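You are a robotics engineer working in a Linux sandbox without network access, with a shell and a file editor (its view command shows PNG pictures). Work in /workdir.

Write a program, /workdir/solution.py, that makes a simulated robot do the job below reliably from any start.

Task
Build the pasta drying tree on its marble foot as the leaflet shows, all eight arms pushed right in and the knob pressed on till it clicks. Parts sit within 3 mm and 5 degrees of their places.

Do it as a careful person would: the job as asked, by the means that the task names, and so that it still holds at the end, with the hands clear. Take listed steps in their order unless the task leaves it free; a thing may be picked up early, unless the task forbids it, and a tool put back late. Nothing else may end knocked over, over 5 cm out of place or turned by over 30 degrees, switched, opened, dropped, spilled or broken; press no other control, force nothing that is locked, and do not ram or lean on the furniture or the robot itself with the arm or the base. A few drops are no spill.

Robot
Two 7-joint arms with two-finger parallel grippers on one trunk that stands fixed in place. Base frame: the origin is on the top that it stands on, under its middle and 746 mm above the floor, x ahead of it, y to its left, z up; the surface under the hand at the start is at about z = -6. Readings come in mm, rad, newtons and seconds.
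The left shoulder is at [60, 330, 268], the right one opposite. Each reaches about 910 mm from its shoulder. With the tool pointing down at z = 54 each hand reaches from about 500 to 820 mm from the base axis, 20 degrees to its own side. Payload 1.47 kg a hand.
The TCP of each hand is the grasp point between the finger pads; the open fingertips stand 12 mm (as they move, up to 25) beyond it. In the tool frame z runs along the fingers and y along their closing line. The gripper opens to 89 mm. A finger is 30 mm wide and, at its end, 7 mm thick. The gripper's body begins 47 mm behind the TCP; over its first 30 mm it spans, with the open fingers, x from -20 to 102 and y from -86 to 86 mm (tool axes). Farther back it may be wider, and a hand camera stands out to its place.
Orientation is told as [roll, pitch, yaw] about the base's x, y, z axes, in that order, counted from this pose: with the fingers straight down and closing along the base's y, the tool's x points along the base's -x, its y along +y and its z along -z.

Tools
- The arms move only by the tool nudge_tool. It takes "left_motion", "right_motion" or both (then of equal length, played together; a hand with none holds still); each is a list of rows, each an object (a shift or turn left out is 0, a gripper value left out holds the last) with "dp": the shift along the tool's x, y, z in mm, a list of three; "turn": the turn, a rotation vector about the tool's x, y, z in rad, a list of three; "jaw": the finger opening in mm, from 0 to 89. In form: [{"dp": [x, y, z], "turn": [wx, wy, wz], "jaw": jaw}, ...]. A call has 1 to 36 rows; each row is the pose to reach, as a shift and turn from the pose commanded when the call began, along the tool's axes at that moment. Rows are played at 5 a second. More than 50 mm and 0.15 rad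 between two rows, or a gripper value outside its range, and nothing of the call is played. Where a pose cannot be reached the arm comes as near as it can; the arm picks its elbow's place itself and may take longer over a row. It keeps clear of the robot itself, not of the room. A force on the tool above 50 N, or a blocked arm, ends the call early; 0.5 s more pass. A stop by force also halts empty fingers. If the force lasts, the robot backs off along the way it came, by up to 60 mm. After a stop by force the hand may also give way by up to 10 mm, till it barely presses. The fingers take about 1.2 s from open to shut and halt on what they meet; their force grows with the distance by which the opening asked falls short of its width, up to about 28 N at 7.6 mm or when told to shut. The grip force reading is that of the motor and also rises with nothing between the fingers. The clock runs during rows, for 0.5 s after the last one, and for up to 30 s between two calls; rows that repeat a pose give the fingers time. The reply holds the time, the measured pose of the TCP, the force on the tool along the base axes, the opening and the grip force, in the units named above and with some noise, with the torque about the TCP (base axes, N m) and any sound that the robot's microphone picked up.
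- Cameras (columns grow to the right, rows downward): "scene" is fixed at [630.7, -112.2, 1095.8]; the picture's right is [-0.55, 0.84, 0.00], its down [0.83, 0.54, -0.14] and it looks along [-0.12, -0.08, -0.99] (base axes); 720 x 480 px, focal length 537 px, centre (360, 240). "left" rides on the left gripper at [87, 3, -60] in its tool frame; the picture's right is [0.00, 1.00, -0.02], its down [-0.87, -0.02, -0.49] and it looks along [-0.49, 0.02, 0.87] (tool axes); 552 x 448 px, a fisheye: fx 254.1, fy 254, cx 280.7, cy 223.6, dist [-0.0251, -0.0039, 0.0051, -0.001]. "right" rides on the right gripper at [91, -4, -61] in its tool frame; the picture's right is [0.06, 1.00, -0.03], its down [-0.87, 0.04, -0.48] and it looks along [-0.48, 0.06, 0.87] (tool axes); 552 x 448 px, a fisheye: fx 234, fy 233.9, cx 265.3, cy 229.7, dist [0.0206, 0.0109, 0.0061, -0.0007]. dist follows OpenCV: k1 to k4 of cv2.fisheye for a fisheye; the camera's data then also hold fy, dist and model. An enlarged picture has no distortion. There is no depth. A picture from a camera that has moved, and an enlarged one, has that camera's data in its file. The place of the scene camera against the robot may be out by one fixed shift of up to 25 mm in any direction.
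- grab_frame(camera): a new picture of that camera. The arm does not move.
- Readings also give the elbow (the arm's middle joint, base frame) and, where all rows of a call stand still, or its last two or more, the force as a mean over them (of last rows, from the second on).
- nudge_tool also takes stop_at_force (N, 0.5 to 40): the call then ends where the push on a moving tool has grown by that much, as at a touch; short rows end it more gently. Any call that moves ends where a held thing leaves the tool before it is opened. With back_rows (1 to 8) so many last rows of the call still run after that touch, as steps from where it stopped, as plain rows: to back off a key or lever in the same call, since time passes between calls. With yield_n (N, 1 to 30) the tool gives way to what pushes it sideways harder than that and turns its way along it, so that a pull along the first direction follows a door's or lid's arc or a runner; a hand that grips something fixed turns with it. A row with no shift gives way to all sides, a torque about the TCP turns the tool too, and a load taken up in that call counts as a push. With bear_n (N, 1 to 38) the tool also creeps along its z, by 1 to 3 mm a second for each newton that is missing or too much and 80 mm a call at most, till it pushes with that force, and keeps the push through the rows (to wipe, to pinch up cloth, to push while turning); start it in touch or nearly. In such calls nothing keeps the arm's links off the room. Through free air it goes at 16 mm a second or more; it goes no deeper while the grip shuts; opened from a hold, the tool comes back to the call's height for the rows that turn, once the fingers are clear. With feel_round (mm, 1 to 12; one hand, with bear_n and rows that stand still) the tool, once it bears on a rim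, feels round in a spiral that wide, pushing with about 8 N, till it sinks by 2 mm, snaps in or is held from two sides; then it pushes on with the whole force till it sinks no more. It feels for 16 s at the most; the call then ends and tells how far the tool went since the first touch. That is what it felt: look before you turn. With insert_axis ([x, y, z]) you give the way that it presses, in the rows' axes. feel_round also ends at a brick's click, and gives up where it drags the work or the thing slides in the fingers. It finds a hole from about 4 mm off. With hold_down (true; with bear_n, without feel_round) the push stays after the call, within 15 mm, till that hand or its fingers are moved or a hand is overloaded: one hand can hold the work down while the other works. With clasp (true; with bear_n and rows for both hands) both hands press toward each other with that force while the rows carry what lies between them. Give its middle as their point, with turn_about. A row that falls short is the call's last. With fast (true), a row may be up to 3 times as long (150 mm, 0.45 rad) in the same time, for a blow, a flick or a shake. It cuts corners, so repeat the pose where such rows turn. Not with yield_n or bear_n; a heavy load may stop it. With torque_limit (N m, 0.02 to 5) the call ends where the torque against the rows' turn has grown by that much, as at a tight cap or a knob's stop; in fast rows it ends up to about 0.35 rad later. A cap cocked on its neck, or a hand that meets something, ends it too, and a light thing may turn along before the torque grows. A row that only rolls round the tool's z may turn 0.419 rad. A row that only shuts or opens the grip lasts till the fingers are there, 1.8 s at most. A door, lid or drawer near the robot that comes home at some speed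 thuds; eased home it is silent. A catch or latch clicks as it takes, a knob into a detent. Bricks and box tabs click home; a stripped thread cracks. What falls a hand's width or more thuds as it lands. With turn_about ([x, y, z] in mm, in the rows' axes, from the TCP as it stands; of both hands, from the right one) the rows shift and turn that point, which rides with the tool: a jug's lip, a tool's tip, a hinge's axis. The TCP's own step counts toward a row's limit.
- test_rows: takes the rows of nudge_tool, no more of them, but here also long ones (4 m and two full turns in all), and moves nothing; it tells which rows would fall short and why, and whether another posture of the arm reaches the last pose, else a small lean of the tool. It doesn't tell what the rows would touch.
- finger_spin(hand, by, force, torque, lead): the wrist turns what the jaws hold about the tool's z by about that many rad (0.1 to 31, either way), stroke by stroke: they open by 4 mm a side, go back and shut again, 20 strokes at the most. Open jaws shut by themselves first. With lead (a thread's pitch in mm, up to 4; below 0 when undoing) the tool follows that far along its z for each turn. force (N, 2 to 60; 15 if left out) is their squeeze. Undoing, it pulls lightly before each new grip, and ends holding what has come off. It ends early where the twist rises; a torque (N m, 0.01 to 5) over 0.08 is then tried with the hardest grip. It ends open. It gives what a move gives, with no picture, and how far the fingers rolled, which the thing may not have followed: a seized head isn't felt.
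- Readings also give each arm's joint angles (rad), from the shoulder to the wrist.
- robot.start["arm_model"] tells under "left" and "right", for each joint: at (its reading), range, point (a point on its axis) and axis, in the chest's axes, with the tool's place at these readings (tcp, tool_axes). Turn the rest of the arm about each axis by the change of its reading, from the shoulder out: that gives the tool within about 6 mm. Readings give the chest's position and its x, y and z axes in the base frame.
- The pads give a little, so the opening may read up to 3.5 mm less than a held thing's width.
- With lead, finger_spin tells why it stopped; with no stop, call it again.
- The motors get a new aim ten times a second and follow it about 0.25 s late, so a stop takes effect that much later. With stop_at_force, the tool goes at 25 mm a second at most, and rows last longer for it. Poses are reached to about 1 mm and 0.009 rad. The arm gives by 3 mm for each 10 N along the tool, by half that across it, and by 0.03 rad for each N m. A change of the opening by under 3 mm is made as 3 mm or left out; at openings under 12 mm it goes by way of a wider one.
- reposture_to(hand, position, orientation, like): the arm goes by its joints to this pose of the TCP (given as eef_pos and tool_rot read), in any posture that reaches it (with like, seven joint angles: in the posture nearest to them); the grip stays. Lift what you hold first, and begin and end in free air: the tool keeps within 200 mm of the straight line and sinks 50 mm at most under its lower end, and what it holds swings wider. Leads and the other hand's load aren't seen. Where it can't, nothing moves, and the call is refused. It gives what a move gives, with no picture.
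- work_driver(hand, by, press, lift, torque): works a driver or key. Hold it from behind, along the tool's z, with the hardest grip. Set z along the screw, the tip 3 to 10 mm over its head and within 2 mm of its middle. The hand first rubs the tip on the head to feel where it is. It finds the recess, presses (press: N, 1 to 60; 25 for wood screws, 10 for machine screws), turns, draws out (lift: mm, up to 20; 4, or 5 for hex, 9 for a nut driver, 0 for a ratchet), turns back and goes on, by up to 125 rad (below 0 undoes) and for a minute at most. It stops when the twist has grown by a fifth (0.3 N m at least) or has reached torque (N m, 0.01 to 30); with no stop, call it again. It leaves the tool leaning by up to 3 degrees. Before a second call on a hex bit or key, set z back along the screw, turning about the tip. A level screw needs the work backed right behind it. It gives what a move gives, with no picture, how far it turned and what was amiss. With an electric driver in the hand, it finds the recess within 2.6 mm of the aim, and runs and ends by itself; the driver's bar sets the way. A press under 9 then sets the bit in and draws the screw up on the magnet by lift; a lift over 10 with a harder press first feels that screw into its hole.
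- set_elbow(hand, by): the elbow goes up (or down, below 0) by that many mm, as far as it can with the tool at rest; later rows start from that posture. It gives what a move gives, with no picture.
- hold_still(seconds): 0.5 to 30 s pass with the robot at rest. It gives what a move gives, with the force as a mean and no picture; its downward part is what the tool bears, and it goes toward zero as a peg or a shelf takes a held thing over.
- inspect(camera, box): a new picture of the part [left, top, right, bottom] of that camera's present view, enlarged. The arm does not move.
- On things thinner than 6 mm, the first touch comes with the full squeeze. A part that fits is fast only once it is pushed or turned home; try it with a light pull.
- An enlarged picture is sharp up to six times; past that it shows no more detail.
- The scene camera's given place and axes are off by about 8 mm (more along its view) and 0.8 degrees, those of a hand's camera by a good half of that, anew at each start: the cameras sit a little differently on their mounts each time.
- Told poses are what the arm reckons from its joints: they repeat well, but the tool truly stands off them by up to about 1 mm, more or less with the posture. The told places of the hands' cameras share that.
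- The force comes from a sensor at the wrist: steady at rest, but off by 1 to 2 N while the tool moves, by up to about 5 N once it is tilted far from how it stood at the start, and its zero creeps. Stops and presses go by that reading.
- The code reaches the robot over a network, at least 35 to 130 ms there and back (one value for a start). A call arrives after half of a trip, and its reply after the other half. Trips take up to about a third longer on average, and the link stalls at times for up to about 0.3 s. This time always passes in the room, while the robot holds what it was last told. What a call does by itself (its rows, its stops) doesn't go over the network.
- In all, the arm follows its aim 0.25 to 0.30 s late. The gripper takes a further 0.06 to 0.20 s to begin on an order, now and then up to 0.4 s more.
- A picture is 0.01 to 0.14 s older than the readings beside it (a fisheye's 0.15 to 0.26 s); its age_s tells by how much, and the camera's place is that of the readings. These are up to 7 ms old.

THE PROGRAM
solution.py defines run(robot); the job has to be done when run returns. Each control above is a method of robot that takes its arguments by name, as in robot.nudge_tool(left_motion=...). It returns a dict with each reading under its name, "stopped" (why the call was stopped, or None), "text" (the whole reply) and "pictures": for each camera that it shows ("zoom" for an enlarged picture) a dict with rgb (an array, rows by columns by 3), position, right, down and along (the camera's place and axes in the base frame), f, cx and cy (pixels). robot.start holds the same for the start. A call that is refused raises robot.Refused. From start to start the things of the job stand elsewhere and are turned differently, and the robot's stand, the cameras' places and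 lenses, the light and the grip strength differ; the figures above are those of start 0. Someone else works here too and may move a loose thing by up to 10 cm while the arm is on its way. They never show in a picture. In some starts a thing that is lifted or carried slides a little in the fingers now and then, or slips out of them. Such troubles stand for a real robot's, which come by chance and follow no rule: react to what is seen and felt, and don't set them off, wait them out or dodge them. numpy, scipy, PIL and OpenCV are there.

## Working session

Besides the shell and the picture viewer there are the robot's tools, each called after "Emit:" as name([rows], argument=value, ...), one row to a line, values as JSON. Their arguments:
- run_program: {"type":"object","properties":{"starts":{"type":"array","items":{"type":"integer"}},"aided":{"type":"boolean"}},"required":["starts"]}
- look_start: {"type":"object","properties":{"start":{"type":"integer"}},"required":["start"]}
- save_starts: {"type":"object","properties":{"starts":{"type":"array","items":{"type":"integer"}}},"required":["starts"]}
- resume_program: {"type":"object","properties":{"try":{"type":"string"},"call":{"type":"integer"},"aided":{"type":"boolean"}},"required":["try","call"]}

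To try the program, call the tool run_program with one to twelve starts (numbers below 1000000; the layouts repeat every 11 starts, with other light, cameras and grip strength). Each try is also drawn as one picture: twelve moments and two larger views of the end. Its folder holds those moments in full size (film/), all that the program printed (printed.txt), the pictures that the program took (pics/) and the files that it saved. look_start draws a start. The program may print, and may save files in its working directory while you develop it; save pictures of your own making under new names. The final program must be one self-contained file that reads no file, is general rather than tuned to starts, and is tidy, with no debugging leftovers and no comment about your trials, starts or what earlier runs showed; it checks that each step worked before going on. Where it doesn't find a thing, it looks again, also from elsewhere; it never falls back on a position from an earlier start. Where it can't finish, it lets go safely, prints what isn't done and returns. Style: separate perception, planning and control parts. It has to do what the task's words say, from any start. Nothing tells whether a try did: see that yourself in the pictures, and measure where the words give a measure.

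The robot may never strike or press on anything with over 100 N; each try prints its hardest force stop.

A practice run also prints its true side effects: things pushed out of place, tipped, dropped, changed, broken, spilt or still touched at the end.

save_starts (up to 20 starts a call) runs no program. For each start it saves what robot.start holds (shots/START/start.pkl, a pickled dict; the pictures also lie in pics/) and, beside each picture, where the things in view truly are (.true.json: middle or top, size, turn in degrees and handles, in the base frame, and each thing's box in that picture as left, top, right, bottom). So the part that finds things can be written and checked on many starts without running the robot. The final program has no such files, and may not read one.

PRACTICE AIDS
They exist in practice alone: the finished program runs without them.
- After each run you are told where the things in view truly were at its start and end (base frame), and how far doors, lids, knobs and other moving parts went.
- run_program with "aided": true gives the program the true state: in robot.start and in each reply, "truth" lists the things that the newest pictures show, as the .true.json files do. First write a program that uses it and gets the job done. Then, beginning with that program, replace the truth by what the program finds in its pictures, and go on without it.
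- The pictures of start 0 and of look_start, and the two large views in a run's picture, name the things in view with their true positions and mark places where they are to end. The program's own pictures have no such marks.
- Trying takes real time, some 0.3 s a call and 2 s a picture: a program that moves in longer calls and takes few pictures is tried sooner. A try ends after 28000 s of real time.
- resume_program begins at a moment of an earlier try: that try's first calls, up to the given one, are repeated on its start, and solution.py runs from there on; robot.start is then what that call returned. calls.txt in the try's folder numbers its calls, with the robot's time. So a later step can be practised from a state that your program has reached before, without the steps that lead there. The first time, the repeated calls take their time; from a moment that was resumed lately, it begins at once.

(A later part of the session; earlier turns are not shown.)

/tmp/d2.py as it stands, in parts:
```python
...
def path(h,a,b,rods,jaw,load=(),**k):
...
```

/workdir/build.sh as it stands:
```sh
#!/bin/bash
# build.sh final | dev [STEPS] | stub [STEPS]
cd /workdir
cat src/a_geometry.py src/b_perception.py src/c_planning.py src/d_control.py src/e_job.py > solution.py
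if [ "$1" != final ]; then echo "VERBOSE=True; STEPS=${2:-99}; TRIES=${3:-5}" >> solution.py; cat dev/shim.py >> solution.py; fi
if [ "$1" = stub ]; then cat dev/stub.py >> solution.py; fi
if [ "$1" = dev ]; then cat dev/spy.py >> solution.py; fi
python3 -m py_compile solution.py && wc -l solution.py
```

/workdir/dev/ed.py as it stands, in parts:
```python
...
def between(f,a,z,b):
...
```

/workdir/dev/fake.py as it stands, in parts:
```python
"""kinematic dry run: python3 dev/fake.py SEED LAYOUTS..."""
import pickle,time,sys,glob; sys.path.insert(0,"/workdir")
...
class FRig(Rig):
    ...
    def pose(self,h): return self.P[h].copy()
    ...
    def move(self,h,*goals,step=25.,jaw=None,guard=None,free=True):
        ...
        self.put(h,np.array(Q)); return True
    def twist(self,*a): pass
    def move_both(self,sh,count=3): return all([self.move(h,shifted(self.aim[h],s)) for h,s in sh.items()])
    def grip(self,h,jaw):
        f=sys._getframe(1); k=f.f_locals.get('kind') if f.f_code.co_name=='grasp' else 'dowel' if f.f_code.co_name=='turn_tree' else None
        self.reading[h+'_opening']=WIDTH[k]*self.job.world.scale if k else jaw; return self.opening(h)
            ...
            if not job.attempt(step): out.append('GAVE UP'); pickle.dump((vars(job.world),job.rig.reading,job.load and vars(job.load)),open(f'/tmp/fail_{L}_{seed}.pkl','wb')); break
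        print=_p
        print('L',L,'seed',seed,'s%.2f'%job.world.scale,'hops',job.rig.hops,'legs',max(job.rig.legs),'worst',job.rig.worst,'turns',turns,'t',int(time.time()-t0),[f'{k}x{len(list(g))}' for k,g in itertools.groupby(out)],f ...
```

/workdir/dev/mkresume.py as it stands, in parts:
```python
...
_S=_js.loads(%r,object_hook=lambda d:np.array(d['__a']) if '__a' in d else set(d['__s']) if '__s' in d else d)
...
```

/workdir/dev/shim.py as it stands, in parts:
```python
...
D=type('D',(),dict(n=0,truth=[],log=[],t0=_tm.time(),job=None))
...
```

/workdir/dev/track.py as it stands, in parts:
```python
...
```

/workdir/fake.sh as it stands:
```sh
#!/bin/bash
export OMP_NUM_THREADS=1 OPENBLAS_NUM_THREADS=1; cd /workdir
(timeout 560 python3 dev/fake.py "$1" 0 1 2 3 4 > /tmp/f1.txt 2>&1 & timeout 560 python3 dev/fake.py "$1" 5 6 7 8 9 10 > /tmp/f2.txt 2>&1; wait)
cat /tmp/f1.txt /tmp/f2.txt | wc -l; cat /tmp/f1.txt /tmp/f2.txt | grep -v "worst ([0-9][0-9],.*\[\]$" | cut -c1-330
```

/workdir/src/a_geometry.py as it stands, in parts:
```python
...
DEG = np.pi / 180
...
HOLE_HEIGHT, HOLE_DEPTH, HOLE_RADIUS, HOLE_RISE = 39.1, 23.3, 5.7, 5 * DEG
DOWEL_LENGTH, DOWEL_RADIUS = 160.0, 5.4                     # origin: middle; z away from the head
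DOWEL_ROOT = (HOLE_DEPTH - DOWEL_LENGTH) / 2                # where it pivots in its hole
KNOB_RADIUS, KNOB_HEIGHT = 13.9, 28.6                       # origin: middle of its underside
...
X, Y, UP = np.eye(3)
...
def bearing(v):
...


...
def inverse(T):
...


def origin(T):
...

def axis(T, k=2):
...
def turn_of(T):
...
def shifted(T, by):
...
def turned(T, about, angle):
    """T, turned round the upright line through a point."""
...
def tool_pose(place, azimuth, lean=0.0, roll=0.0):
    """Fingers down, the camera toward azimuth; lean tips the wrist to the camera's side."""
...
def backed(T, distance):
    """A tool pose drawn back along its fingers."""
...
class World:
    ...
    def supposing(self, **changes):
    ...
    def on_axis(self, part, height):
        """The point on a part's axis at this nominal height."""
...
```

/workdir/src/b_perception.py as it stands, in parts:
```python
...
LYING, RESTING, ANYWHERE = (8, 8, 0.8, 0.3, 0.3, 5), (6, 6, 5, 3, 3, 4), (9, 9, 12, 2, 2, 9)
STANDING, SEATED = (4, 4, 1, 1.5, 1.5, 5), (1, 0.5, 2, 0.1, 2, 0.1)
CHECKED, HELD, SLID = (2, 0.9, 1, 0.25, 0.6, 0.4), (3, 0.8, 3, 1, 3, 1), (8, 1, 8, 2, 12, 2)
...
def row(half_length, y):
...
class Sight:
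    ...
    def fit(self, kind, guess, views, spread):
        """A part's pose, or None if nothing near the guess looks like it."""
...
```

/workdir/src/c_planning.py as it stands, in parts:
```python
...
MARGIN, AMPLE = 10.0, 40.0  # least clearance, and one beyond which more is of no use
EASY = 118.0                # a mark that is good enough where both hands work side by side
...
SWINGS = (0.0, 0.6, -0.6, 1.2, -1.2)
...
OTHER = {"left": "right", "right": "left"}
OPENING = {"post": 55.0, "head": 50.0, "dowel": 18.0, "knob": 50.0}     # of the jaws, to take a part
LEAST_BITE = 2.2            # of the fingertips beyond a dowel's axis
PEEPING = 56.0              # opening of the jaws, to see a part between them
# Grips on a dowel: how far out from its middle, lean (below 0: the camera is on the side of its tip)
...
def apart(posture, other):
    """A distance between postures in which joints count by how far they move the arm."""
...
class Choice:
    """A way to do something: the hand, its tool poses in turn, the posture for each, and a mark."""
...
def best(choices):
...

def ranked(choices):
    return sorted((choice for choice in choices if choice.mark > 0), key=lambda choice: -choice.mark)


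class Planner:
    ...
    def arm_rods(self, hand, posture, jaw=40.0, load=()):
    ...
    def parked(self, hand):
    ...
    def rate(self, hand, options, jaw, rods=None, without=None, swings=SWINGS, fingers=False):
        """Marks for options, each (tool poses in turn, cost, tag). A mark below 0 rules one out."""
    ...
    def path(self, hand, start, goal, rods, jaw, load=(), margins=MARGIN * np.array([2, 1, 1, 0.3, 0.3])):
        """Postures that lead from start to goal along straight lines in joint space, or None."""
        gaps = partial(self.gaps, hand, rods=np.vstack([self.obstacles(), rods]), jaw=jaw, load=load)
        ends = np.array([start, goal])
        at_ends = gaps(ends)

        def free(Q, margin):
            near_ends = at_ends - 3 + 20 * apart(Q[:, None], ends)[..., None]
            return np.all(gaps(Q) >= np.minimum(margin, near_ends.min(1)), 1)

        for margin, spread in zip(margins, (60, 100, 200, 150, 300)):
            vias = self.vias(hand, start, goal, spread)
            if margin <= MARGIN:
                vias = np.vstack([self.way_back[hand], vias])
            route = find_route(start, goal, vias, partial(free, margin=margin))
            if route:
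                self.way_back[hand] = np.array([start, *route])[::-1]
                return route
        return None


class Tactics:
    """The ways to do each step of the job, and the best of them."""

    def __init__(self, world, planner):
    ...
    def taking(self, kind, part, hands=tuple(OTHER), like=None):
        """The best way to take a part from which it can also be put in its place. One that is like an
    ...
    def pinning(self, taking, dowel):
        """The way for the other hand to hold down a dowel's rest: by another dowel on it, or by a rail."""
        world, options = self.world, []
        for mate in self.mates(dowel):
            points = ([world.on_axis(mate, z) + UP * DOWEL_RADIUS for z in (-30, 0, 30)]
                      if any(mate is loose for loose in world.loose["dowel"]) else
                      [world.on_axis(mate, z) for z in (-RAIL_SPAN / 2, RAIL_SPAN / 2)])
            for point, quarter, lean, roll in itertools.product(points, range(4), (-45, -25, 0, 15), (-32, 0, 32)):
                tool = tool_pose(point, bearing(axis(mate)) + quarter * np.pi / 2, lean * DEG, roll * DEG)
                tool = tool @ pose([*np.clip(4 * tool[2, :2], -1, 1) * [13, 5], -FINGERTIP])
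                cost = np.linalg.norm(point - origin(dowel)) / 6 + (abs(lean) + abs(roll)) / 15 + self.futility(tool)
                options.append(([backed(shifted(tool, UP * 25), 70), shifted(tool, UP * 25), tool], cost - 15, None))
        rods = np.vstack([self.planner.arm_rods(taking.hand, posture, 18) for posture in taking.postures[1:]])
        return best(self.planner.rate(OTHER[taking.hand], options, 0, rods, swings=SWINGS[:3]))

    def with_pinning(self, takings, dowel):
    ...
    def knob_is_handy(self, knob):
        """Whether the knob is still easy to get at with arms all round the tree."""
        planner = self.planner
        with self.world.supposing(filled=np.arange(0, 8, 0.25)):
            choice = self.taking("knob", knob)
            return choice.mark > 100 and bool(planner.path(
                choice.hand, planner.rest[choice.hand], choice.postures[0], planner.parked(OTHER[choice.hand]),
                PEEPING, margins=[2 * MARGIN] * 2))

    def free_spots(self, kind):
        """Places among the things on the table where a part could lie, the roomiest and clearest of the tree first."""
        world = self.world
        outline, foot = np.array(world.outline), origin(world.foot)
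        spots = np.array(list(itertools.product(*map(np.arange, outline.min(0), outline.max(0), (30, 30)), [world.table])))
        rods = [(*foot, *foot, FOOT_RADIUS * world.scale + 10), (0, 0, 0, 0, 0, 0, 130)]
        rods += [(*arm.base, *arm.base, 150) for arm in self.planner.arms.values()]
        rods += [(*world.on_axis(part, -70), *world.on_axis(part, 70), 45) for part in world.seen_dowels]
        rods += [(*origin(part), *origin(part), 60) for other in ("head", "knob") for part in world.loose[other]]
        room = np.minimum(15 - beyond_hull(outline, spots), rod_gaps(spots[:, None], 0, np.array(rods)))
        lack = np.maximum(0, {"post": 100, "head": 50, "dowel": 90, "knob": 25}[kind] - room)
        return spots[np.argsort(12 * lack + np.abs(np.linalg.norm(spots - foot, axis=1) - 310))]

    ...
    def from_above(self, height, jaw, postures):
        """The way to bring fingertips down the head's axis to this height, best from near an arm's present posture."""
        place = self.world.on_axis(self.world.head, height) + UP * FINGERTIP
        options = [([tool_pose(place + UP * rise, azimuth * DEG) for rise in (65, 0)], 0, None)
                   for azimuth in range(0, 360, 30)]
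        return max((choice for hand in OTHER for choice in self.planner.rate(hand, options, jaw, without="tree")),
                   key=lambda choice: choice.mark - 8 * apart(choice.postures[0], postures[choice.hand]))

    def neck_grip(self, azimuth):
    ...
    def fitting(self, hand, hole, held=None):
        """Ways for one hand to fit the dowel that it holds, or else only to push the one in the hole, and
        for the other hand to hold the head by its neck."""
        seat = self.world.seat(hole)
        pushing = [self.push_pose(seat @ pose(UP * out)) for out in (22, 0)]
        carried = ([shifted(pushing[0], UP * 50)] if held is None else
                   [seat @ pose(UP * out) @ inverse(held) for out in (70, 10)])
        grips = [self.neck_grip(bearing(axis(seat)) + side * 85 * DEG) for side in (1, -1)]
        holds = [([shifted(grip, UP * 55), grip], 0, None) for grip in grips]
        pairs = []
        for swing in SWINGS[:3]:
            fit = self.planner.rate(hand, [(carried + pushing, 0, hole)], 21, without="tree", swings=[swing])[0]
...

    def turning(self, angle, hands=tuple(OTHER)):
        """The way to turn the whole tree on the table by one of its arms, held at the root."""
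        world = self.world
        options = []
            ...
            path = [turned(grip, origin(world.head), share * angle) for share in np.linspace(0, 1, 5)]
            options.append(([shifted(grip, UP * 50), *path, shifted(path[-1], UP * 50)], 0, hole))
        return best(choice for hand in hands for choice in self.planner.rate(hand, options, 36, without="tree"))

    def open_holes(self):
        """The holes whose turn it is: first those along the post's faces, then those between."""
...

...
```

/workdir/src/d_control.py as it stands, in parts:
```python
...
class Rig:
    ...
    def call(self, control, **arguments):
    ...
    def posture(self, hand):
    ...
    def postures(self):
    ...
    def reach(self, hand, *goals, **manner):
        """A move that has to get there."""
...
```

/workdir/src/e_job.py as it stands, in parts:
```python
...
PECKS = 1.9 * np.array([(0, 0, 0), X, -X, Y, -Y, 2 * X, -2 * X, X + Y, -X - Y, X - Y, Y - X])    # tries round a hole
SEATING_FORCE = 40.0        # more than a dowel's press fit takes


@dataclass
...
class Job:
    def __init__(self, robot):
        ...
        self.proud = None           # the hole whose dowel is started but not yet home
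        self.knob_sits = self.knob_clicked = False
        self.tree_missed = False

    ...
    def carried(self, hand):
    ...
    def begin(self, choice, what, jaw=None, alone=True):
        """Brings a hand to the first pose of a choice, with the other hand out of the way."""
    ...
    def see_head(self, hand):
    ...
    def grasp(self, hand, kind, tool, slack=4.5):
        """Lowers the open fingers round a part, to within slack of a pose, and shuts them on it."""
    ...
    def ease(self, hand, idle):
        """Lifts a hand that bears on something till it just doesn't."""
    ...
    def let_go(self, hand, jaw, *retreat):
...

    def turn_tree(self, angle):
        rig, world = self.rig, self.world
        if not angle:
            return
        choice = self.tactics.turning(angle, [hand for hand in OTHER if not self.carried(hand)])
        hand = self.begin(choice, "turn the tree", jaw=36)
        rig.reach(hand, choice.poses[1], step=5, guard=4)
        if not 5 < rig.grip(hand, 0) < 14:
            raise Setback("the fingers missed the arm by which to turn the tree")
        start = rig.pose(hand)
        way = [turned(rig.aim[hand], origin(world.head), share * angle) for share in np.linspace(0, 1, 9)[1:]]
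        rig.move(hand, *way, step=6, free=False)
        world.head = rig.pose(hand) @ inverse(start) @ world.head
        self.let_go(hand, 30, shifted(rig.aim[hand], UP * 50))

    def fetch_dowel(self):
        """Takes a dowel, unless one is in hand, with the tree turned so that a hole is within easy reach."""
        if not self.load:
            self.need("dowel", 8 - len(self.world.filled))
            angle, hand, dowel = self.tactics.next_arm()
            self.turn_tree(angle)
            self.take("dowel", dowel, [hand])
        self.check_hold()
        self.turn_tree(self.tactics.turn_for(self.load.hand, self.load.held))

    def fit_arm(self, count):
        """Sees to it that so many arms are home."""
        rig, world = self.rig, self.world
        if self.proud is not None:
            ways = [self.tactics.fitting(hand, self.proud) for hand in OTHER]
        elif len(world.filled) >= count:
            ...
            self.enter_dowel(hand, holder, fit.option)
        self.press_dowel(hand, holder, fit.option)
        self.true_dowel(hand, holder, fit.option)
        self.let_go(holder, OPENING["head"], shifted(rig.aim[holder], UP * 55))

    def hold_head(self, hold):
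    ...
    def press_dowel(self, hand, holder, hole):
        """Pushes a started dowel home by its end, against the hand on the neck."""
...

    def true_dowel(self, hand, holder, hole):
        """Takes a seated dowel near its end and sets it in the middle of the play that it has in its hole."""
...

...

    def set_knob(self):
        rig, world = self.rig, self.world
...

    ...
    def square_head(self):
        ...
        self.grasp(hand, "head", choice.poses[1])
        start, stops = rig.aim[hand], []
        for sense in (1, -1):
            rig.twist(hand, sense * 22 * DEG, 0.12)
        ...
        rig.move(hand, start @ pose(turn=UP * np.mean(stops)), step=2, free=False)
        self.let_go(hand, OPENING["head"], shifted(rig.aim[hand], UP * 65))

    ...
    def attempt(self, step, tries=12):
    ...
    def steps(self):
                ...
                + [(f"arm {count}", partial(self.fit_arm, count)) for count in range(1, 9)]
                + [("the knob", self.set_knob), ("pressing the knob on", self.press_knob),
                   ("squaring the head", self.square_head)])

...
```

```bash
cd /workdir && python3 - <<'EOF'
import sys; sys.path.insert(0,'dev'); from ed import *
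sub('e','''        self.true_dowel(hand, holder, fit.option)
''','')
between('e','    def true_dowel(self','    def set_knob(self):','''    def true_arms(self):
        """Sets each arm in the middle of the play that it has in its hole."""
        rig = self.rig
        while self.crooked:
            take, hold = self.tactics.truing(self.crooked)
            if take.mark < 0:
                return
            hand = self.begin(take, "true an arm", jaw=36)
            holder = self.hold_head(hold)
            while take.mark > 0:
                self.begin(take, "true an arm", jaw=36, alone=False)
                self.true_arm(hand, holder, *take.option)
                take = best(self.tactics.arm_grips(hand, self.crooked, self.planner.arm_rods(holder, rig.posture(holder))))
            self.let_go(holder, OPENING["head"], shifted(rig.aim[holder], UP * 55))

    def true_arm(self, hand, holder, hole, grip):
        """The jaws line the dowel up with its hole; its height is taken from the lower end of its play."""
        rig, world = self.rig, self.world
        self.see_head(holder)
        self.grasp(hand, "dowel", world.seat(hole) @ grip)
        for _ in range(5):
            self.see_head(holder)
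            astray = (inverse(rig.pose(hand)) @ world.seat(hole) @ grip)[1, 3]
            print('    true', hole, round(astray, 1))
            if abs(astray) < 1.5:
                break
            rig.reach(hand, rig.aim[hand] @ pose(Y * np.clip(astray, -6, 6)), step=2, free=False)
        lever = (grip[2, 3] - DOWEL_ROOT * world.scale)
        rig.move(hand, shifted(rig.aim[hand], -UP * (2 * lever * DOWEL_PLAY + 3)), step=0.8, guard=3.5, free=False)
        print('    true bottom', rig.reading['stopped'], (rig.pose(hand) - world.seat(hole) @ grip)[2, 3].round(1))
        rig.move(hand, shifted(rig.pose(hand), UP * (lever * DOWEL_PLAY + 2)), step=2, free=False)
        self.crooked.remove(hole)
        self.let_go(hand, 36, shifted(rig.aim[hand], UP * 45))

''')
sub('e','''        self.knob_sits = self.knob_clicked = False''','''        self.crooked = set(range(8))
        self.knob_sits = self.knob_clicked = False''')
sub('a','''DOWEL_ROOT = (HOLE_DEPTH - DOWEL_LENGTH) / 2                # where it pivots in its hole''','''DOWEL_ROOT, DOWEL_PLAY = -68.4, 2 * DEG                     # where it pivots in its hole, and how far''')
sub('b','STANDING, SEATED = (4, 4, 1, 1.5, 1.5, 5), (1, 0.5, 2, 0.1, 2, 0.1)','STANDING = (4, 4, 1, 1.5, 1.5, 5)')
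sub('c','''    def turning(self, angle''','''    def arm_grips(self, hand, holes, rods=None):
        """Ways to grip seated dowels near their ends. The option of each is its hole and the grip on the dowel."""
        options = []
        for hole, along, lean in itertools.product(holes, (62, 40), (6, 20, -20, -35)):
            seat = self.world.seat(hole)
            grip = backed(tool_pose(self.world.on_axis(seat, along), bearing(lean * axis(seat)), lean * DEG), 12)
            options.append(([shifted(grip, UP * 45), grip], (62 - along + abs(lean)) / 8, (hole, inverse(seat) @ grip)))
        return ranked(self.planner.rate(hand, options, 36, rods, without="tree", swings=SWINGS[:3]))

    def truing(self, holes):
        """Ways for one hand to grip the dowel in one of these holes, and for the other to hold the head."""
        takes = ranked(take for hand in OTHER for take in self.arm_grips(hand, holes))
        return self.with_holder(takes, np.arange(12) * np.pi / 6)

    def turning(self, angle''')
between('c','''        grips = [self.neck_grip(bearing(axis(seat)) + side * 85''','    def arm_grips','''        fits = [self.planner.rate(hand, [(carried + pushing, 0, hole)], 21, without="tree", swings=[swing])[0]
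                for swing in SWINGS[:3]]
        return self.with_holder(fits, bearing(axis(seat)) + np.array([85, -85]) * DEG)

    def with_holder(self, choices, azimuths):
        """The best of one hand's choices with the other hand on the head's neck, and the way for that hand."""
        holds = [([shifted(grip, UP * 55), grip], 0, None) for grip in map(self.neck_grip, azimuths)]
        pair = Choice(-np.inf), None
        for choice in ranked(choices):
            if choice.mark > pair[0].mark:
                rods = np.vstack([self.planner.arm_rods(choice.hand, posture, 12) for posture in choice.postures])
                hold = best(self.planner.rate(OTHER[choice.hand], holds, 36, rods, without="tree"))
                if hold.mark > pair[0].mark:
                    pair = replace(choice, mark=min(choice.mark, hold.mark)), hold
        return pair

''')
sub('c','''options.append(([backed(shifted(tool, UP * 25), 70), shifted(tool, UP * 25), tool], cost - 15, None))''','''options.append(([backed(shifted(tool, UP * 70), 90), shifted(tool, UP * 25), tool], cost - 15, None))''')
sub('dev/fake.py',"        print=_p\n","        print=_p\n        if job.crooked: out.append('crooked %s'%job.crooked)\n")
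EOF
time ./fake.sh "[0,100]"
```

```text
22
L 0 seed 0 s0.96 hops 93 legs 3 worst (16, 'grasp') turns [-30, -15, -75, -60] t 15 ['crooked {0, 1, 2, 3, 4, 5, 6, 7}x1']
L 1 seed 0 s0.96 hops 121 legs 4 worst (31, 'grasp') turns [-60, 165, 15, -45, -135, -45] t 34 ['put [ 600. -329.]x1', 'arm 1:pin r 132/132 d53 0 -31x1', 'arm 1:the left arm has no free way.x1', 'arm 1:pin l 131/131 d66 12 32x1', 'crooked {0, 1, 2, 3, 4, 5, 6, 7}x1']
L 2 seed 0 s0.93 hops 112 legs 4 worst (20, 'press_dowel') turns [45, 90, 90, 45, 90, 90] t 25 ['crooked {0, 1, 2, 3, 4, 5, 6, 7}x1']
L 3 seed 0 s1.04 hops 126 legs 4 worst (3, 'begin') turns [15, 30, 15, 60, 90] t 33 ['put [340. 263.]x1', 'crooked {0, 1, 2, 3, 4, 5, 6, 7}x1']
L 4 seed 0 s1.06 hops 120 legs 5 worst (14, 'begin') turns [15, 45, -30, -90, -90] t 26 ['crooked {0, 1, 2, 3, 4, 5, 6, 7}x1']
L 0 seed 100 s1.01 hops 104 legs 5 worst (24, 'press_dowel') turns [-15, -15, 60, -30, 75] t 14 ['crooked {0, 1, 2, 3, 4, 5, 6, 7}x1']
L 1 seed 100 s1.04 hops 121 legs 5 worst (24, 'locate') turns [-15, 30, 120, 15, -30, -90, -90] t 39 ['put [ 501. -371.]x1', 'arm 1:pin l 133/133 d66 12 32x1', 'crooked {0, 1, 2, 3, 4, 5, 6, 7}x1']
L 2 seed 100 s1.02 hops 109 legs 4 worst (28, 'press_dowel') turns [-45, -75, -60, -90] t 32 ['put [348. 146.]x1', 'crooked {0, 1, 2, 3, 4, 5, 6, 7}x1']
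L 3 seed 100 s1.06 hops 123 legs 5 worst (20, 'begin') turns [-45, -60, 15, -90] t 19 ['put [407. 265.]x1', 'crooked {0, 1, 2, 3, 4, 5, 6, 7}x1']
L 4 seed 100 s1.06 hops 121 legs 4 worst (18, 'grasp') turns [30, 30, -30, -90, -90] t 25 ['crooked {0, 1, 2, 3, 4, 5, 6, 7}x1']
L 5 seed 0 s0.94 hops 92 legs 4 worst (15, 'press_dowel') turns [60, -45, 90] t 15 ['crooked {0, 1, 2, 3, 4, 5, 6, 7}x1']
L 6 seed 0 s1.01 hops 103 legs 5 worst (14, 'locate') turns [-15, 30, 15, 30] t 13 ['crooked {0, 1, 2, 3, 4, 5, 6, 7}x1']
L 7 seed 0 s0.95 hops 88 legs 5 worst (23, 'feed') turns [-45, -45] t 18 ['crooked {0, 1, 2, 3, 4, 5, 6, 7}x1']
L 8 seed 0 s1.00 hops 110 legs 4 worst (20, 'begin') turns [75, 90, -30, 150] t 30 ['crooked {0, 1, 2, 3, 4, 5, 6, 7}x1']
L 9 seed 0 s1.05 hops 115 legs 3 worst (24, 'begin') turns [-30, 75, 45, 90] t 15 ['put [ 522. -236.]x1', 'arm 1:pin l 125/135 d78 12 -31x1', 'crooked {0, 1, 2, 3, 4, 5, 6, 7}x1']
L 10 seed 0 s0.96 hops 103 legs 5 worst (18, 'feed') turns [-45, -45, -180] t 20 ['arm 1:pin l 121/140 d52 -21 -31x1', 'crooked {0, 1, 2, 3, 4, 5, 6, 7}x1']
L 5 seed 100 s1.06 hops 87 legs 3 worst (30, 'press_dowel') turns [-45, 15, 45, 45] t 12 ['crooked {0, 1, 2, 3, 4, 5, 6, 7}x1']
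L 6 seed 100 s0.97 hops 96 legs 4 worst (25, 'begin') turns [45, 15, 30] t 14 ['crooked {0, 1, 2, 3, 4, 5, 6, 7}x1']
L 7 seed 100 s0.99 hops 95 legs 4 worst (25, 'grasp') turns [-60, -30, -15] t 13 ['crooked {0, 1, 2, 3, 4, 5, 6, 7}x1']
L 8 seed 100 s0.94 hops 119 legs 5 worst (19, 'park') turns [75, -30, -15, 105, 150] t 70 ['crooked {0, 1, 2, 3, 4, 5, 6, 7}x1']
L 9 seed 100 s1.02 hops 101 legs 4 worst (17, 'feed') turns [-30, 105, -30, 75, 75] t 25 ['put [ 506. -257.]x1', 'arm 1:pin l 130/135 d79 12 -31x1', 'crooked {0, 1, 2, 3, 4, 5, 6, 7}x1']
L 10 seed 100 s1.02 hops 111 legs 4 worst (6, 'begin') turns [30, 30, 45] t 47 ['arm 1:pin r 118/118 d55 -45 0x1', 'arm 1:the left arm has no free way.x1', 'arm 1:pin r 114/114 d55 -45 0x1', 'arm 1:the left arm has no free way.x1', 'arm 1:pin r 98/98 d55 -45 0x1', 'crooked {0, 1, 2, 3, 4, 5, 6, 7}x1']
real	4m58.715s
user	9m18.497s
sys	0m4.229s
```

```bash
cd /workdir && python3 - <<'EOF'
import sys; sys.path.insert(0,'dev'); from ed import *
sub('e','''+ [("the knob", self.set_knob), ("pressing the knob on", self.press_knob),
                   ("squaring the head", self.square_head)])''','''+ [("truing the arms", self.true_arms), ("the knob", self.set_knob),
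                   ("pressing the knob on", self.press_knob), ("squaring the head", self.square_head)])''')
sub('c','''        return best(self.planner.rate(OTHER[taking.hand], options, 0, rods, swings=SWINGS[:3]))
''','''        choices = ranked(self.planner.rate(OTHER[taking.hand], options, 0, rods, swings=SWINGS[:3]))
        return next((choice for choice in choices[:2] if self.planner.is_open(choice, 0, rods)), Choice(-np.inf))
''')
between('c','''        planner = self.planner
        with self.world.supposing(filled''','    def free_spots','''        with self.world.supposing(filled=np.arange(0, 8, 0.25)):
            choice = self.taking("knob", knob)
            return choice.mark > 100 and self.planner.is_open(choice, PEEPING, self.planner.parked(OTHER[choice.hand]))

''')
sub('c','''                return route
        return None
''','''                return route
        return None

    def is_open(self, choice, jaw, rods):
        """Whether a roomy way leads from an arm's rest to where a choice begins."""
        return bool(self.path(choice.hand, self.rest[choice.hand], choice.postures[0], rods, jaw, margins=[2 * MARGIN] * 2))
''')
EOF
time ./fake.sh "[0,100]"
```

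```text
22
L 0 seed 0 s0.96 hops 115 legs 4 worst (16, 'grasp') turns [-30, -15, -75, -60] t 17 ['truing the arms:the right arm has no free way.x1', 'crooked {0, 7}x1']
L 1 seed 0 s0.96 hops 150 legs 5 worst (4, 'park') turns [-60, 165, 15, -45, -135, -45] t 64 ['put [ 600. -329.]x1', 'arm 1:pin l 131/131 d66 12 32x1']
L 3 seed 0 s1.04 hops 186 legs 7 worst (3, 'begin') turns [15, 30, 15, 60, 90] t 118 ['put [340. 263.]x1', 'truing the arms:the right arm has no free way.x11', 'the knob:the right arm has no free way.x3', 'crooked {5}x1']
L 4 seed 0 s1.06 hops 152 legs 6 worst (10, 'park') turns [15, 45, -30, -90, -90] t 33 ['crooked {0}x1']
L 0 seed 100 s1.01 hops 132 legs 5 worst (18, 'park') turns [-15, -15, 60, -30, 75] t 27 ['truing the arms:the right arm has no free way.x1', 'crooked {4}x1']
L 1 seed 100 s1.04 hops 155 legs 4 worst (10, 'begin') turns [-15, 30, 120, 15, -30, -90, -90] t 71 ['put [ 501. -371.]x1', 'arm 1:pin l 133/133 d66 12 32x1']
L 2 seed 100 s1.02 hops 145 legs 7 worst (12, 'grasp') turns [-45, -75, -60, -90] t 32 ['put [348. 146.]x1']
L 3 seed 100 s1.06 hops 166 legs 6 worst (11, 'begin') turns [-45, -60, 15, -90] t 35 ['put [407. 265.]x1', 'truing the arms:the right arm has no free way.x1', 'crooked {2, 5}x1']
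L 4 seed 100 s1.06 hops 159 legs 5 worst (10, 'grasp') turns [30, 30, -30, -90, -90] t 31 ['crooked {4}x1']
L 5 seed 0 s0.94 hops 116 legs 4 worst (15, 'press_dowel') turns [60, -45, 90] t 20 ['truing the arms:the right arm has no free way.x1', 'crooked {4}x1']
L 8 seed 0 s1.00 hops 151 legs 6 worst (12, 'begin') turns [75, 90, -30, 150] t 48 ['crooked {3, 6}x1']
L 9 seed 0 s1.05 hops 145 legs 5 worst (11, 'begin') turns [-30, 75, 45, 90] t 22 ['put [ 522. -236.]x1', 'arm 1:pin l 125/135 d78 12 -31x1', 'truing the arms:the right arm has no free way.x1', 'crooked {6}x1']
L 10 seed 0 s0.96 hops 137 legs 5 worst (11, 'grasp') turns [-45, -45, -180] t 25 ['arm 1:pin l 121/140 d52 -21 -31x1']
L 5 seed 100 s1.06 hops 108 legs 4 worst (21, 'park') turns [-45, 15, 45, 45] t 19 ['truing the arms:the right arm has no free way.x1', 'crooked {6}x1']
L 6 seed 100 s0.97 hops 128 legs 4 worst (21, 'begin') turns [45, 15, 30] t 17 ['crooked {0}x1']
L 7 seed 100 s0.99 hops 120 legs 5 worst (9, 'let_go') turns [-60, -30, -15] t 14 ['crooked {1}x1']
L 8 seed 100 s0.94 hops 161 legs 5 worst (7, 'begin') turns [75, -30, -15, 105, 150] t 86 ['crooked {1, 4}x1']
L 9 seed 100 s1.02 hops 136 legs 5 worst (2, 'let_go') turns [-30, 105, -30, 75, 75] t 34 ['put [ 506. -257.]x1', 'arm 1:pin l 130/135 d79 12 -31x1', 'crooked {2}x1']
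L 10 seed 100 s1.02 hops 133 legs 5 worst (12, 'begin') turns [30, 30, 45] t 80 ['arm 1:pin r 60/-inf d543 0 0x1']
real	7m43.820s
user	14m22.295s
sys	0m5.404s
```

```bash
cd /workdir && python3 - <<'EOF'
import sys; sys.path.insert(0,'dev'); from ed import *
sub('e','''+ [("truing the arms", self.true_arms), ("the knob", self.set_knob),
                   ("pressing the knob on", self.press_knob), ("squaring the head", self.square_head)])''','''+ [("the knob", self.set_knob), ("pressing the knob on", self.press_knob),
                   ("squaring the head", self.square_head)])''')
between('e','    def true_arms(self','    def true_arm(self','''    def true_handles(self):
        """Trues the arms by which the tree has been turned, as far as the hands get at them with ease."""
        for hole in sorted(self.crooked):
            take, hold = self.tactics.truing(hole)
            if take.mark > 0:
                self.crooked.remove(hole)
                hand, holder = self.begin(take, "true an arm", jaw=36), self.hold_head(hold)
                self.true_arm(hand, holder, hole)
                self.let_go(holder, OPENING["head"], shifted(self.rig.aim[holder], UP * 55))

''')
between('e','    def true_arm(self','    def set_knob','''    def true_arm(self, hand, holder, hole):
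        """Sets a dowel in the middle of the play that it has in its hole. The jaws line it up sideways;
        its height is taken from the lower end of the play."""
        rig, world = self.rig, self.world
        self.see_head(holder)
        rig.reach(hand, shifted(self.tactics.end_grip(hole), UP * 35), jaw=36, step=8)
        self.grasp(hand, "dowel", self.tactics.end_grip(hole))
        for _ in range(5):
            self.see_head(holder)
            astray = (inverse(rig.pose(hand)) @ self.tactics.end_grip(hole))[1, 3]
            print('    true', hole, round(astray, 1))
            if abs(astray) < 1.5:
                break
            rig.reach(hand, rig.aim[hand] @ pose(Y * np.clip(astray, -6, 6)), step=2, free=False)
        play = (END_GRIP - DOWEL_ROOT) * world.scale * DOWEL_PLAY
        rig.move(hand, shifted(rig.aim[hand], -UP * (2 * play + 3)), step=0.8, guard=3.5, free=False)
        print('    true bottom', rig.reading['stopped'], (rig.pose(hand) - self.tactics.end_grip(hole))[2, 3].round(1))
        rig.move(hand, shifted(rig.pose(hand), UP * (play + 2)), step=2, free=False)
        self.let_go(hand, 30, shifted(rig.aim[hand], UP * 45))

''')
sub('e','''        self.press_dowel(hand, holder, fit.option)
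''','''        self.press_dowel(hand, holder, fit.option)
        self.true_arm(hand, holder, fit.option)
''')
sub('e','self.crooked = set(range(8))','self.crooked = set()        # holes whose dowels have served as handles')
sub('e','''        start = rig.pose(hand)
        way = [turned(rig.aim''','''        self.crooked.add(choice.option)
        start = rig.pose(hand)
        way = [turned(rig.aim''')
sub('e','''            self.turn_tree(angle)
''','''            self.turn_tree(angle)
            self.true_handles()
''')
between('c','    def arm_grips','    def turning(self','''    def end_grip(self, hole):
        seat = self.world.seat(hole)
        return backed(tool_pose(self.world.on_axis(seat, END_GRIP), bearing(axis(seat)), 10 * DEG), 12)

    def truing(self, hole):
        """Easy ways for one hand to grip a seated dowel near its end, and for the other to hold the head."""
        planner, grip = self.planner, self.end_grip(hole)
        takes = [take for hand in OTHER
                 for take in planner.rate(hand, [([shifted(grip, UP * 45), grip], 0, None)], 36, without="tree")]
        take, hold = self.with_holder(takes, np.arange(12) * np.pi / 6)
        easy = take.mark > EASY and planner.is_open(hold, OPENING["head"], planner.arm_rods(take.hand, take.postures[0]))
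        return (take, hold) if easy else (Choice(-np.inf), None)

''')
sub('c','''PEEPING = 56.0 ''','''END_GRIP = 62.0             # how far out from its middle a seated dowel is gripped to true it
PEEPING = 56.0 ''')
sub('c','''            options.append(([shifted(grip, UP * 50), *path, shifted(path[-1], UP * 50)], 0, hole))''','''            inward = 1 - np.cos(bearing(axis(dowel)) + angle)
            options.append(([shifted(grip, UP * 50), *path, shifted(path[-1], UP * 50)], 3 * inward ** 2, hole))''')
sub('c','''by one of its arms, held at the root."""''','''by one of its arms, held at the root: best by one
        that ends up pointing away from the robot."""''')
EOF
time ./fake.sh "[0,100]"
```

```text
22
L 0 seed 0 s0.96 hops 114 legs 6 worst (16, 'grasp') turns [-30, -15, -75, -60] t 15 ['crooked {2}x1']
L 1 seed 0 s0.96 hops 135 legs 4 worst (21, 'park') turns [-60, 165, 15, -45, -135, -45] t 60 ['put [ 600. -329.]x1', 'arm 1:pin l 131/131 d66 12 32x1', 'crooked {2}x1']
L 3 seed 0 s1.04 hops 146 legs 5 worst (3, 'begin') turns [15, 30, 15, 60, 90] t 42 ['put [340. 263.]x1', 'crooked {2, 4}x1']
L 4 seed 0 s1.06 hops 138 legs 4 worst (13, 'begin') turns [15, 45, -30, -90, -90] t 32 ['crooked {3, 5}x1']
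L 1 seed 100 s1.04 hops 151 legs 6 worst (24, 'locate') turns [-15, 30, 120, 15, -30, -90, -90] t 76 ['put [ 501. -371.]x1', 'arm 1:pin l 133/133 d66 12 32x1']
L 2 seed 100 s1.02 hops 123 legs 4 worst (18, 'begin') turns [-45, -75, -60, -90] t 36 ['put [348. 146.]x1']
L 3 seed 100 s1.06 hops 160 legs 5 worst (20, 'begin') turns [-45, -60, 15, -90] t 35 ['put [407. 265.]x1']
L 4 seed 100 s1.06 hops 142 legs 4 worst (10, 'park') turns [30, 30, -30, -90, -90] t 30 ['crooked {1, 7}x1']
L 6 seed 0 s1.01 hops 111 legs 5 worst (14, 'locate') turns [-15, 30, 15, 30] t 15 ['crooked {3, 4}x1']
L 7 seed 0 s0.95 hops 97 legs 4 worst (20, 'true_arm') turns [-45, -45] t 21 ['crooked {6}x1']
L 8 seed 0 s1.00 hops 129 legs 4 worst (20, 'begin') turns [75, 90, -30, 150] t 38 ['crooked {4}x1']
L 9 seed 0 s1.05 hops 131 legs 5 worst (23, 'begin') turns [-30, 75, 45, 90] t 18 ['put [ 522. -236.]x1', 'arm 1:pin l 125/135 d78 12 -31x1']
L 10 seed 0 s0.96 hops 105 legs 5 worst (18, 'feed') turns [-45, -45, -180] t 24 ['arm 1:pin l 121/140 d52 -21 -31x1', 'crooked {2, 6}x1']
L 6 seed 100 s0.97 hops 94 legs 4 worst (25, 'begin') turns [45, 15, 30] t 15 ['crooked {0}x1']
L 7 seed 100 s0.99 hops 95 legs 4 worst (25, 'grasp') turns [-60, -30, -15] t 15 ['crooked {0, 1}x1']
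L 8 seed 100 s0.94 hops 137 legs 3 worst (20, 'park') turns [75, -30, -15, 105, 150] t 77 ['crooked {4}x1']
L 9 seed 100 s1.02 hops 117 legs 3 worst (17, 'feed') turns [-30, 105, -30, 75, 75] t 29 ['put [ 506. -257.]x1', 'arm 1:pin l 130/135 d79 12 -31x1', 'crooked {5}x1']
L 10 seed 100 s1.02 hops 108 legs 4 worst (20, 'begin') turns [30, 30, 45] t 96 ['arm 1:pin r 60/-inf d543 0 0x1']
real	6m23.137s
user	12m33.284s
sys	0m5.476s
```

```bash
cd /workdir && grep -ah "twist" runs/030_*/printed.txt | grep -av "\. " ; python3 - <<'EOF'
import sys; sys.path.insert(0,'dev'); from ed import *
between('e','    def true_handles(self','    def true_arm(self','')
sub('e','''            self.true_handles()
''','')
sub('e','''        self.crooked = set()        # holes whose dowels have served as handles
''','')
between('c','    def truing(self','    def open_holes','''    def root_grip(self, hole, side):
        dowel = self.world.seat(hole)
        return backed(tool_pose(self.world.on_axis(dowel, -22), bearing(side * axis(dowel))), 8)

    def turning(self, angle, hands=tuple(OTHER)):
        """The way to turn the whole tree on the table by one of its arms, held at the root."""
        options = []
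        for hole, side in itertools.product(self.world.filled, (1, -1)):
            grip = self.root_grip(hole, side)
            path = [turned(grip, origin(self.world.head), share * angle) for share in np.linspace(0, 1, 5)]
            options.append(([shifted(grip, UP * 50), *path, shifted(path[-1], UP * 50)], 0, (hole, side)))
        return best(choice for hand in hands for choice in self.planner.rate(hand, options, 50, without="tree"))

''')
between('e','    def turn_tree(self','    def fetch_dowel','''    def turn_tree(self, angle):
        """Turns the tree by one of its arms, and then sets that arm straight in its hole again."""
        rig, world = self.rig, self.world
        if not angle:
            return
        choice = self.tactics.turning(angle, [hand for hand in OTHER if not self.carried(hand)])
        hand, sense = self.begin(choice, "turn the tree", jaw=36), np.sign(angle)
        self.grasp(hand, "dowel", choice.poses[1])
        start = rig.pose(hand)
        way = [turned(rig.aim[hand], origin(world.head), share * angle) for share in np.linspace(0, 1, 9)[1:]]
        rig.move(hand, *way, step=6, free=False)
        world.head = rig.pose(hand) @ inverse(start) @ world.head
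        self.let_go(hand, PEEPING, shifted(rig.aim[hand], UP * 50))
        self.see_head(hand)
        self.grasp(hand, "dowel", self.tactics.root_grip(*choice.option))
        start = rig.aim[hand]
        behind, ahead = self.feel_play(hand, -sense, PIVOT_TORQUE)
        print('    stops', np.degrees([behind, ahead]))
        rig.move(hand, turned(start, origin(world.head), behind + 1.3 * sense * DOWEL_PLAY), step=2, free=False)
        self.let_go(hand, 30, shifted(rig.aim[hand], UP * 50))

    def feel_play(self, hand, sense, torque):
        """Turns a hand round the head's axis, one way and then the other. Tells at which angles it met the torque."""
        rig, start, stops = self.rig, self.rig.aim[hand], []
        for angle in (sense * 18 * DEG, -sense * 18 * DEG):
            rig.twist(hand, origin(self.world.head), angle, torque)
            stops.append(turn_of(rig.pose(hand) @ inverse(start))[2])
        return stops

''')
between('e','''        start, stops = rig.aim[hand], []
        for sense in (1, -1):''','''        self.let_go(hand, OPENING["head"], shifted(rig.aim[hand], UP * 65))''','''        start = rig.aim[hand]
        stops = self.feel_play(hand, 1, PIVOT_TORQUE / 2)
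        print('    twist', np.degrees(stops))
        rig.move(hand, turned(start, origin(self.world.head), np.mean(stops)), step=2, free=False)
''')
sub('e','''SEATING_FORCE = 40.0        # more than a dowel's press fit takes
''','''SEATING_FORCE = 40.0        # more than a dowel's press fit takes
PIVOT_TORQUE = 0.22         # N m: more than pivots a dowel in its hole, less than turns the foot
''')
between('d','    def twist(self','    def grip(self','''    def twist(self, hand, about, angle, torque):
        """Turns a hand slowly round the upright line through a point till it meets this torque."""
        rows = [self.row(hand, turned(self.aim[hand], about, angle * k / 36)) for k in range(1, 37)]
        self.call("nudge_tool", **{f"{hand}_motion": rows}, torque_limit=torque)
        self.aim[hand] = self.pose(hand)

''')
sub('dev/fake.py',"        if job.crooked: out.append('crooked %s'%job.crooked)\n","")
EOF
cat > dev/x4.py <<'EOF'
def experiment(job):
    for name,step in job.steps()[_S['step']:_S['step']+4]:
        print('##',name.replace(' ','_'),'call',D.n,'t',job.rig.reading['time'])
        if not job.attempt(step,TRIES): print('GAVE UP'); break
EOF
python3 dev/mkresume.py 030_start4 7 dev/x4.py
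```

```text
    twist [ 3.8 -4.2]
    twist [ 3.4 -4.8]
2223 solution.py
state at call 180
```

Emit:
resume_program(try="030_start4", call=180, aided=true)

```text
start 4: the program ran to its end; ended at 834 s after 318 calls; force stops 0; side effects: none; picture: runs/034_start4/film.png
truly, at the start (base frame, mm): marble foot middle [171.0, 89.0, 9.0], turned -89.0 degrees; square post middle [335.0, 194.0, 9.0], turned 178.0 degrees; round head middle [32.0, -130.0, 36.0], turned 96.0 degrees; dowel arm middle [236.0, -218.0, 14.0], turned -169.0 degrees; dowel arm middle [228.0, -174.0, 14.0], turned -169.0 degrees; dowel arm middle [219.0, -130.0, 14.0], turned -169.0 degrees; dowel arm middle [211.0, -87.0, 14.0], turned -169.0 degrees; dowel arm middle [223.0, 359.0, 14.0], turned -167.0 degrees; dowel arm middle [213.0, 403.0, 14.0], turned -167.0 degrees; dowel arm middle [203.0, 446.0, 14.0], turned -167.0 degrees; dowel arm middle [188.0, 511.0, 9.0], turned -173.0 degrees; green knob middle [-4.0, 190.0, 11.0], turned 62.0 degrees; dowel rest middle [224.0, -152.0, 5.0], turned 101.0 degrees; dowel rest middle [208.0, 424.0, 5.0], turned 103.0 degrees
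truly, at the end (base frame, mm): marble foot middle [205.0, 37.0, 9.0], turned 22.0 degrees; square post middle [205.0, 37.0, 97.0], turned -159.0 degrees; round head middle [205.0, 37.0, 212.0], turned -159.0 degrees; dowel arm middle [239.0, -60.0, 218.0], turned 110.0 degrees; dowel arm middle [301.0, 71.0, 217.0], turned -161.0 degrees; dowel arm middle [169.0, 133.0, 215.0], turned -70.0 degrees; dowel arm middle [108.0, 1.0, 216.0], turned -159.0 degrees; dowel arm middle [299.0, -8.0, 215.0], turned 154.0 degrees; dowel arm middle [213.0, 402.0, 14.0], turned -167.0 degrees; dowel arm middle [203.0, 446.0, 14.0], turned -167.0 degrees; dowel arm middle [188.0, 510.0, 9.0], turned -173.0 degrees; green knob middle [-4.0, 190.0, 11.0], turned 62.0 degrees; dowel rest middle [224.0, -152.0, 5.0], turned 101.0 degrees
ot -0.7
   . 311 true_arm nud r 828.1 [359.5 -36.7 238.8] F [-0.4  1.2 -3.7] M [-0.19, -0.39, -0.09] o 11.5  
   . 312 let_go nud r 829.6 [359.7 -36.8 239.6] F [-0.3  0.3 -1. ] M [0.0, -0.03, 0.01] o 30.4  
   . 313 let_go nud r 831.0 [359.2 -36.2 284.6] F [-0.2 -0.1  0.1] M [0.02, -0.01, 0.01] o 30.4  
   . 314 let_go nud l 832.6 [205.5  35.8 254.4] F [-0.   0.1 -0.6] M [-0.01, -0.01, 0.0] o 49.7  
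   . 315 let_go nud l 834.1 [205.1  36.3 309.8] F [-0.4  0.  -0.2] M [0.0, -0.03, 0.0] o 49.7
```

```bash
cd /workdir && R=runs/034_start4; grep -a "^    true\|stops\|feel_play\|Setback\|Error" $R/printed.txt | cut -c1-210; python3 dev/track.py $R; python3 dev/end.py $R; grep -a -A3 "turn_tree nud" $R/printed.txt | grep -a see_head | cut -c1-200
```

```text
    stops [11.7 -2.3]
    true 0 0.4
    true bottom stopped in row 6 (right hand): the force on the tool changed by as much as was asked; the commanded pose now lies on the row's line, as far along as the tool got -2.4
    stops [-9.9  4.3]
    true 6 -0.9
    true bottom stopped in row 6 (right hand): the force on the tool changed by as much as was asked; the commanded pose now lies on the row's line, as far along as the tool got -2.0
    stops [-8.9  4.8]
Setback: no hand can take the dowel.
    stops [-11.4   2.2]
    true 4 -0.0
    true bottom stopped in row 6 (right hand): the force on the tool changed by as much as was asked; the commanded pose now lies on the row's line, as far along as the tool got -1.9
    true 5 -0.2
    true bottom stopped in row 4 (right hand): the force on the tool changed by as much as was asked; the commanded pose now lies on the row's line, as far along as the tool got -0.7
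runs/034_start4
   0 11:-2/6 24:+0/6 92:+2/4 106:+0/4 999:+0/4
   6 72:+1/5 148:-1/6 169:+2/5 198:+0/3 999:-1/3
   4 148:-2/5 999:-2/5
   2 241:-1/5 999:-1/6
   3 305:-3/3 309:-1/4 999:-2/4
/034_start4 s 1.057 head [  0.   0. 203.] [171.0, 253.0] tilt 0 yaw -1.0 post [(-1.0, 0)] knob []
     (r+0.0 t-4.8 z-1 a-2 e6) (r-0.9 t-4.4 z-2 a-3 e5) (r-0.3 t-2.6 z-4 a-2 e3) (r+0.7 t-3.0 z-3 a-1 e4) (r+1.4 t-4.7 z-4 a-3 e4)
  fit see_head head n [11] mark 0.72 at [230.8  48.  171.1] moved [ 0.9  0.8 -0.4] [0.4 0.2 3.8] err [-0.4 -0.1 -0.2] yaw -0.8 tilt 0.2/0
  fit see_head head n [92] mark 0.62 at [220.2  40.9 171. ] moved [-8.8 -3.9  0.9] [ 0.3 -1.1 -7.8] err [ 0.3 -0.2 -0.3] yaw 1.0 tilt 0.2/0
  fit see_head head n [169] mark 0.66 at [210.3  39.2 170.8] moved [-6.9  0.8 -0.1] [-0.2 -0.4 -6.4] err [-0.6  0.  -0.5] yaw 0.7 tilt 0.2/0
  fit see_head head n [185] mark 0.65 at [204.4  36.9 171.2] moved [-4.4 -0.7  0.1] [ 0.2 -0.3 -4.8] err [-0.6 -0.2 -0.1] yaw 0.6 tilt 0.1/0
```

```bash
cd /workdir && python3 - <<'EOF'
import sys; sys.path.insert(0,'dev'); from ed import *
between('e','    def true_arm(self','    def set_knob','''    def true_arms(self):
        """Pivots each dowel from one end of the sideways play in its hole to the other, and then to the middle."""
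        rig, world = self.rig, self.world
        while self.crooked:
            choice = handiest(self.tactics.turnings(self.crooked, [0, 0.2, -0.2]), rig.postures())
            if choice.mark < 0:
                return
            hand = self.begin(choice, "set an arm straight", jaw=PEEPING)
            self.see_head(hand)
            self.grasp(hand, "dowel", self.tactics.root_grip(*choice.option))
            start = rig.aim[hand]
            stops = self.feel_play(hand, PIVOT_TORQUE)
            print('    stops', choice.option, np.degrees(stops))
            rig.move(hand, turned(start, origin(world.head), stops[0] - 1.3 * DOWEL_PLAY), step=2, free=False)
            self.crooked.remove(choice.option[0])
            self.let_go(hand, PEEPING, shifted(rig.aim[hand], UP * 50))

    def feel_play(self, hand, torque):
        """Turns a hand round the head's axis, one way and then the other. Tells at which angles it met the torque."""
        rig, start, stops = self.rig, self.rig.aim[hand], []
        for angle in (18 * DEG, -18 * DEG):
            rig.twist(hand, origin(self.world.head), angle, torque)
            stops.append(turn_of(rig.pose(hand) @ inverse(start))[2])
        return stops

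''')
sub('e','''        self.true_arm(hand, holder, fit.option)
''','')
between('e','    def turn_tree(self','    def fetch_dowel','''    def turn_tree(self, angle):
        """Turns the whole tree on the table by one of its arms."""
        rig, world = self.rig, self.world
        if not angle:
            return
        choice = self.tactics.turning(angle, [hand for hand in OTHER if not self.carried(hand)])
        hand = self.begin(choice, "turn the tree", jaw=PEEPING)
        self.see_head(hand)
        self.grasp(hand, "dowel", self.tactics.root_grip(*choice.option))
        angles = np.linspace(0, angle + np.sign(angle) * TURN_LAG, 9)[1:]
        rig.move(hand, *[turned(rig.aim[hand], origin(world.head), by) for by in angles], step=6, free=False)
        dowel = self.tactics.root_grip(*choice.option)
        world.head = turned(rig.pose(hand), origin(rig.pose(hand)), -np.sign(angle) * TURN_LAG) @ inverse(dowel) @ world.head
        self.let_go(hand, PEEPING, shifted(rig.aim[hand], UP * 50))
        self.see_head(hand)

''')
sub('e','self.feel_play(hand, 1, PIVOT_TORQUE / 2)','self.feel_play(hand, PIVOT_TORQUE / 2)')
sub('e','''        self.knob_sits = self.knob_clicked = False''','''        self.crooked = set(range(8))
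        self.knob_sits = self.knob_clicked = False''')
sub('e','''+ [("the knob", self.set_knob), ("pressing the knob on", self.press_knob),
                   ("squaring the head", self.square_head)])''','''+ [("setting the arms straight", self.true_arms), ("the knob", self.set_knob),
                   ("pressing the knob on", self.press_knob), ("squaring the head", self.square_head)])''')
between('c','    def end_grip(self','    def root_grip','')
between('c','END_GRIP = 62.0','PEEPING = 56.0','TURN_LAG = 5 * DEG          # by which the tree lags behind the hand that turns it\n')
between('c','    def turning(self','    def open_holes','''    def turnings(self, holes, angles, hands=tuple(OTHER)):
        """Ways to grip the dowel in one of the holes at its root and to swing it round the post to these angles."""
        options = []
        for hole, side in itertools.product(holes, (1, -1)):
            path = [turned(self.root_grip(hole, side), origin(self.world.head), angle) for angle in angles]
            options.append(([shifted(path[0], UP * 50), *path, shifted(path[-1], UP * 50)], 0, (hole, side)))
        return [choice for hand in hands for choice in self.planner.rate(hand, options, PEEPING, without="tree")]

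    def turning(self, angle, hands):
        return best(self.turnings(self.world.filled, np.linspace(0, angle + np.sign(angle) * TURN_LAG, 5), hands))

''')
sub('c','''        return max((choice for hand in OTHER for choice in self.planner.rate(hand, options, jaw, without="tree")),
                   key=lambda choice: choice.mark - 8 * apart(choice.postures[0], postures[choice.hand]))
''','''        return handiest([choice for hand in OTHER for choice in self.planner.rate(hand, options, jaw, without="tree")],
                        postures)
''')
sub('c','''def ranked(choices):''','''def handiest(choices, postures):
    """The best choice, given that it is a bother to move an arm far from its present posture."""
    return max(choices, key=lambda choice: choice.mark - 8 * apart(choice.postures[0], postures[choice.hand]))


def ranked(choices):''')
EOF
grep -a "^## " runs/030_start7/printed.txt | tail -5; grep -a "^## the_knob" runs/030_start4/printed.txt
cat > dev/x4.py <<'EOF'
def experiment(job):
    for name,step in job.steps()[_S['step']:_S['step']+4]+[('leave',job.leave)]:
        print('##',name.replace(' ','_'),'call',D.n,'t',job.rig.reading['time'])
        if not job.attempt(step,TRIES): print('GAVE UP'); break
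EOF
python3 dev/mkresume.py 030_start7 14 dev/x4.py; (./fake.sh "[0]" > /tmp/fk 2>&1 &) 
```

```text
## arm_8 call 532 t 815.6 real 1370
## the_knob call 589 t 904.3 real 1541
## pressing_the_knob_on call 613 t 942.4 real 1594
## squaring_the_head call 622 t 958.3 real 1621
## end call 632 t 981.4 real 1657 cpu 50 filled 8
## the_knob call 640 t 957.4 real 1607
2218 solution.py
state at call 589
```

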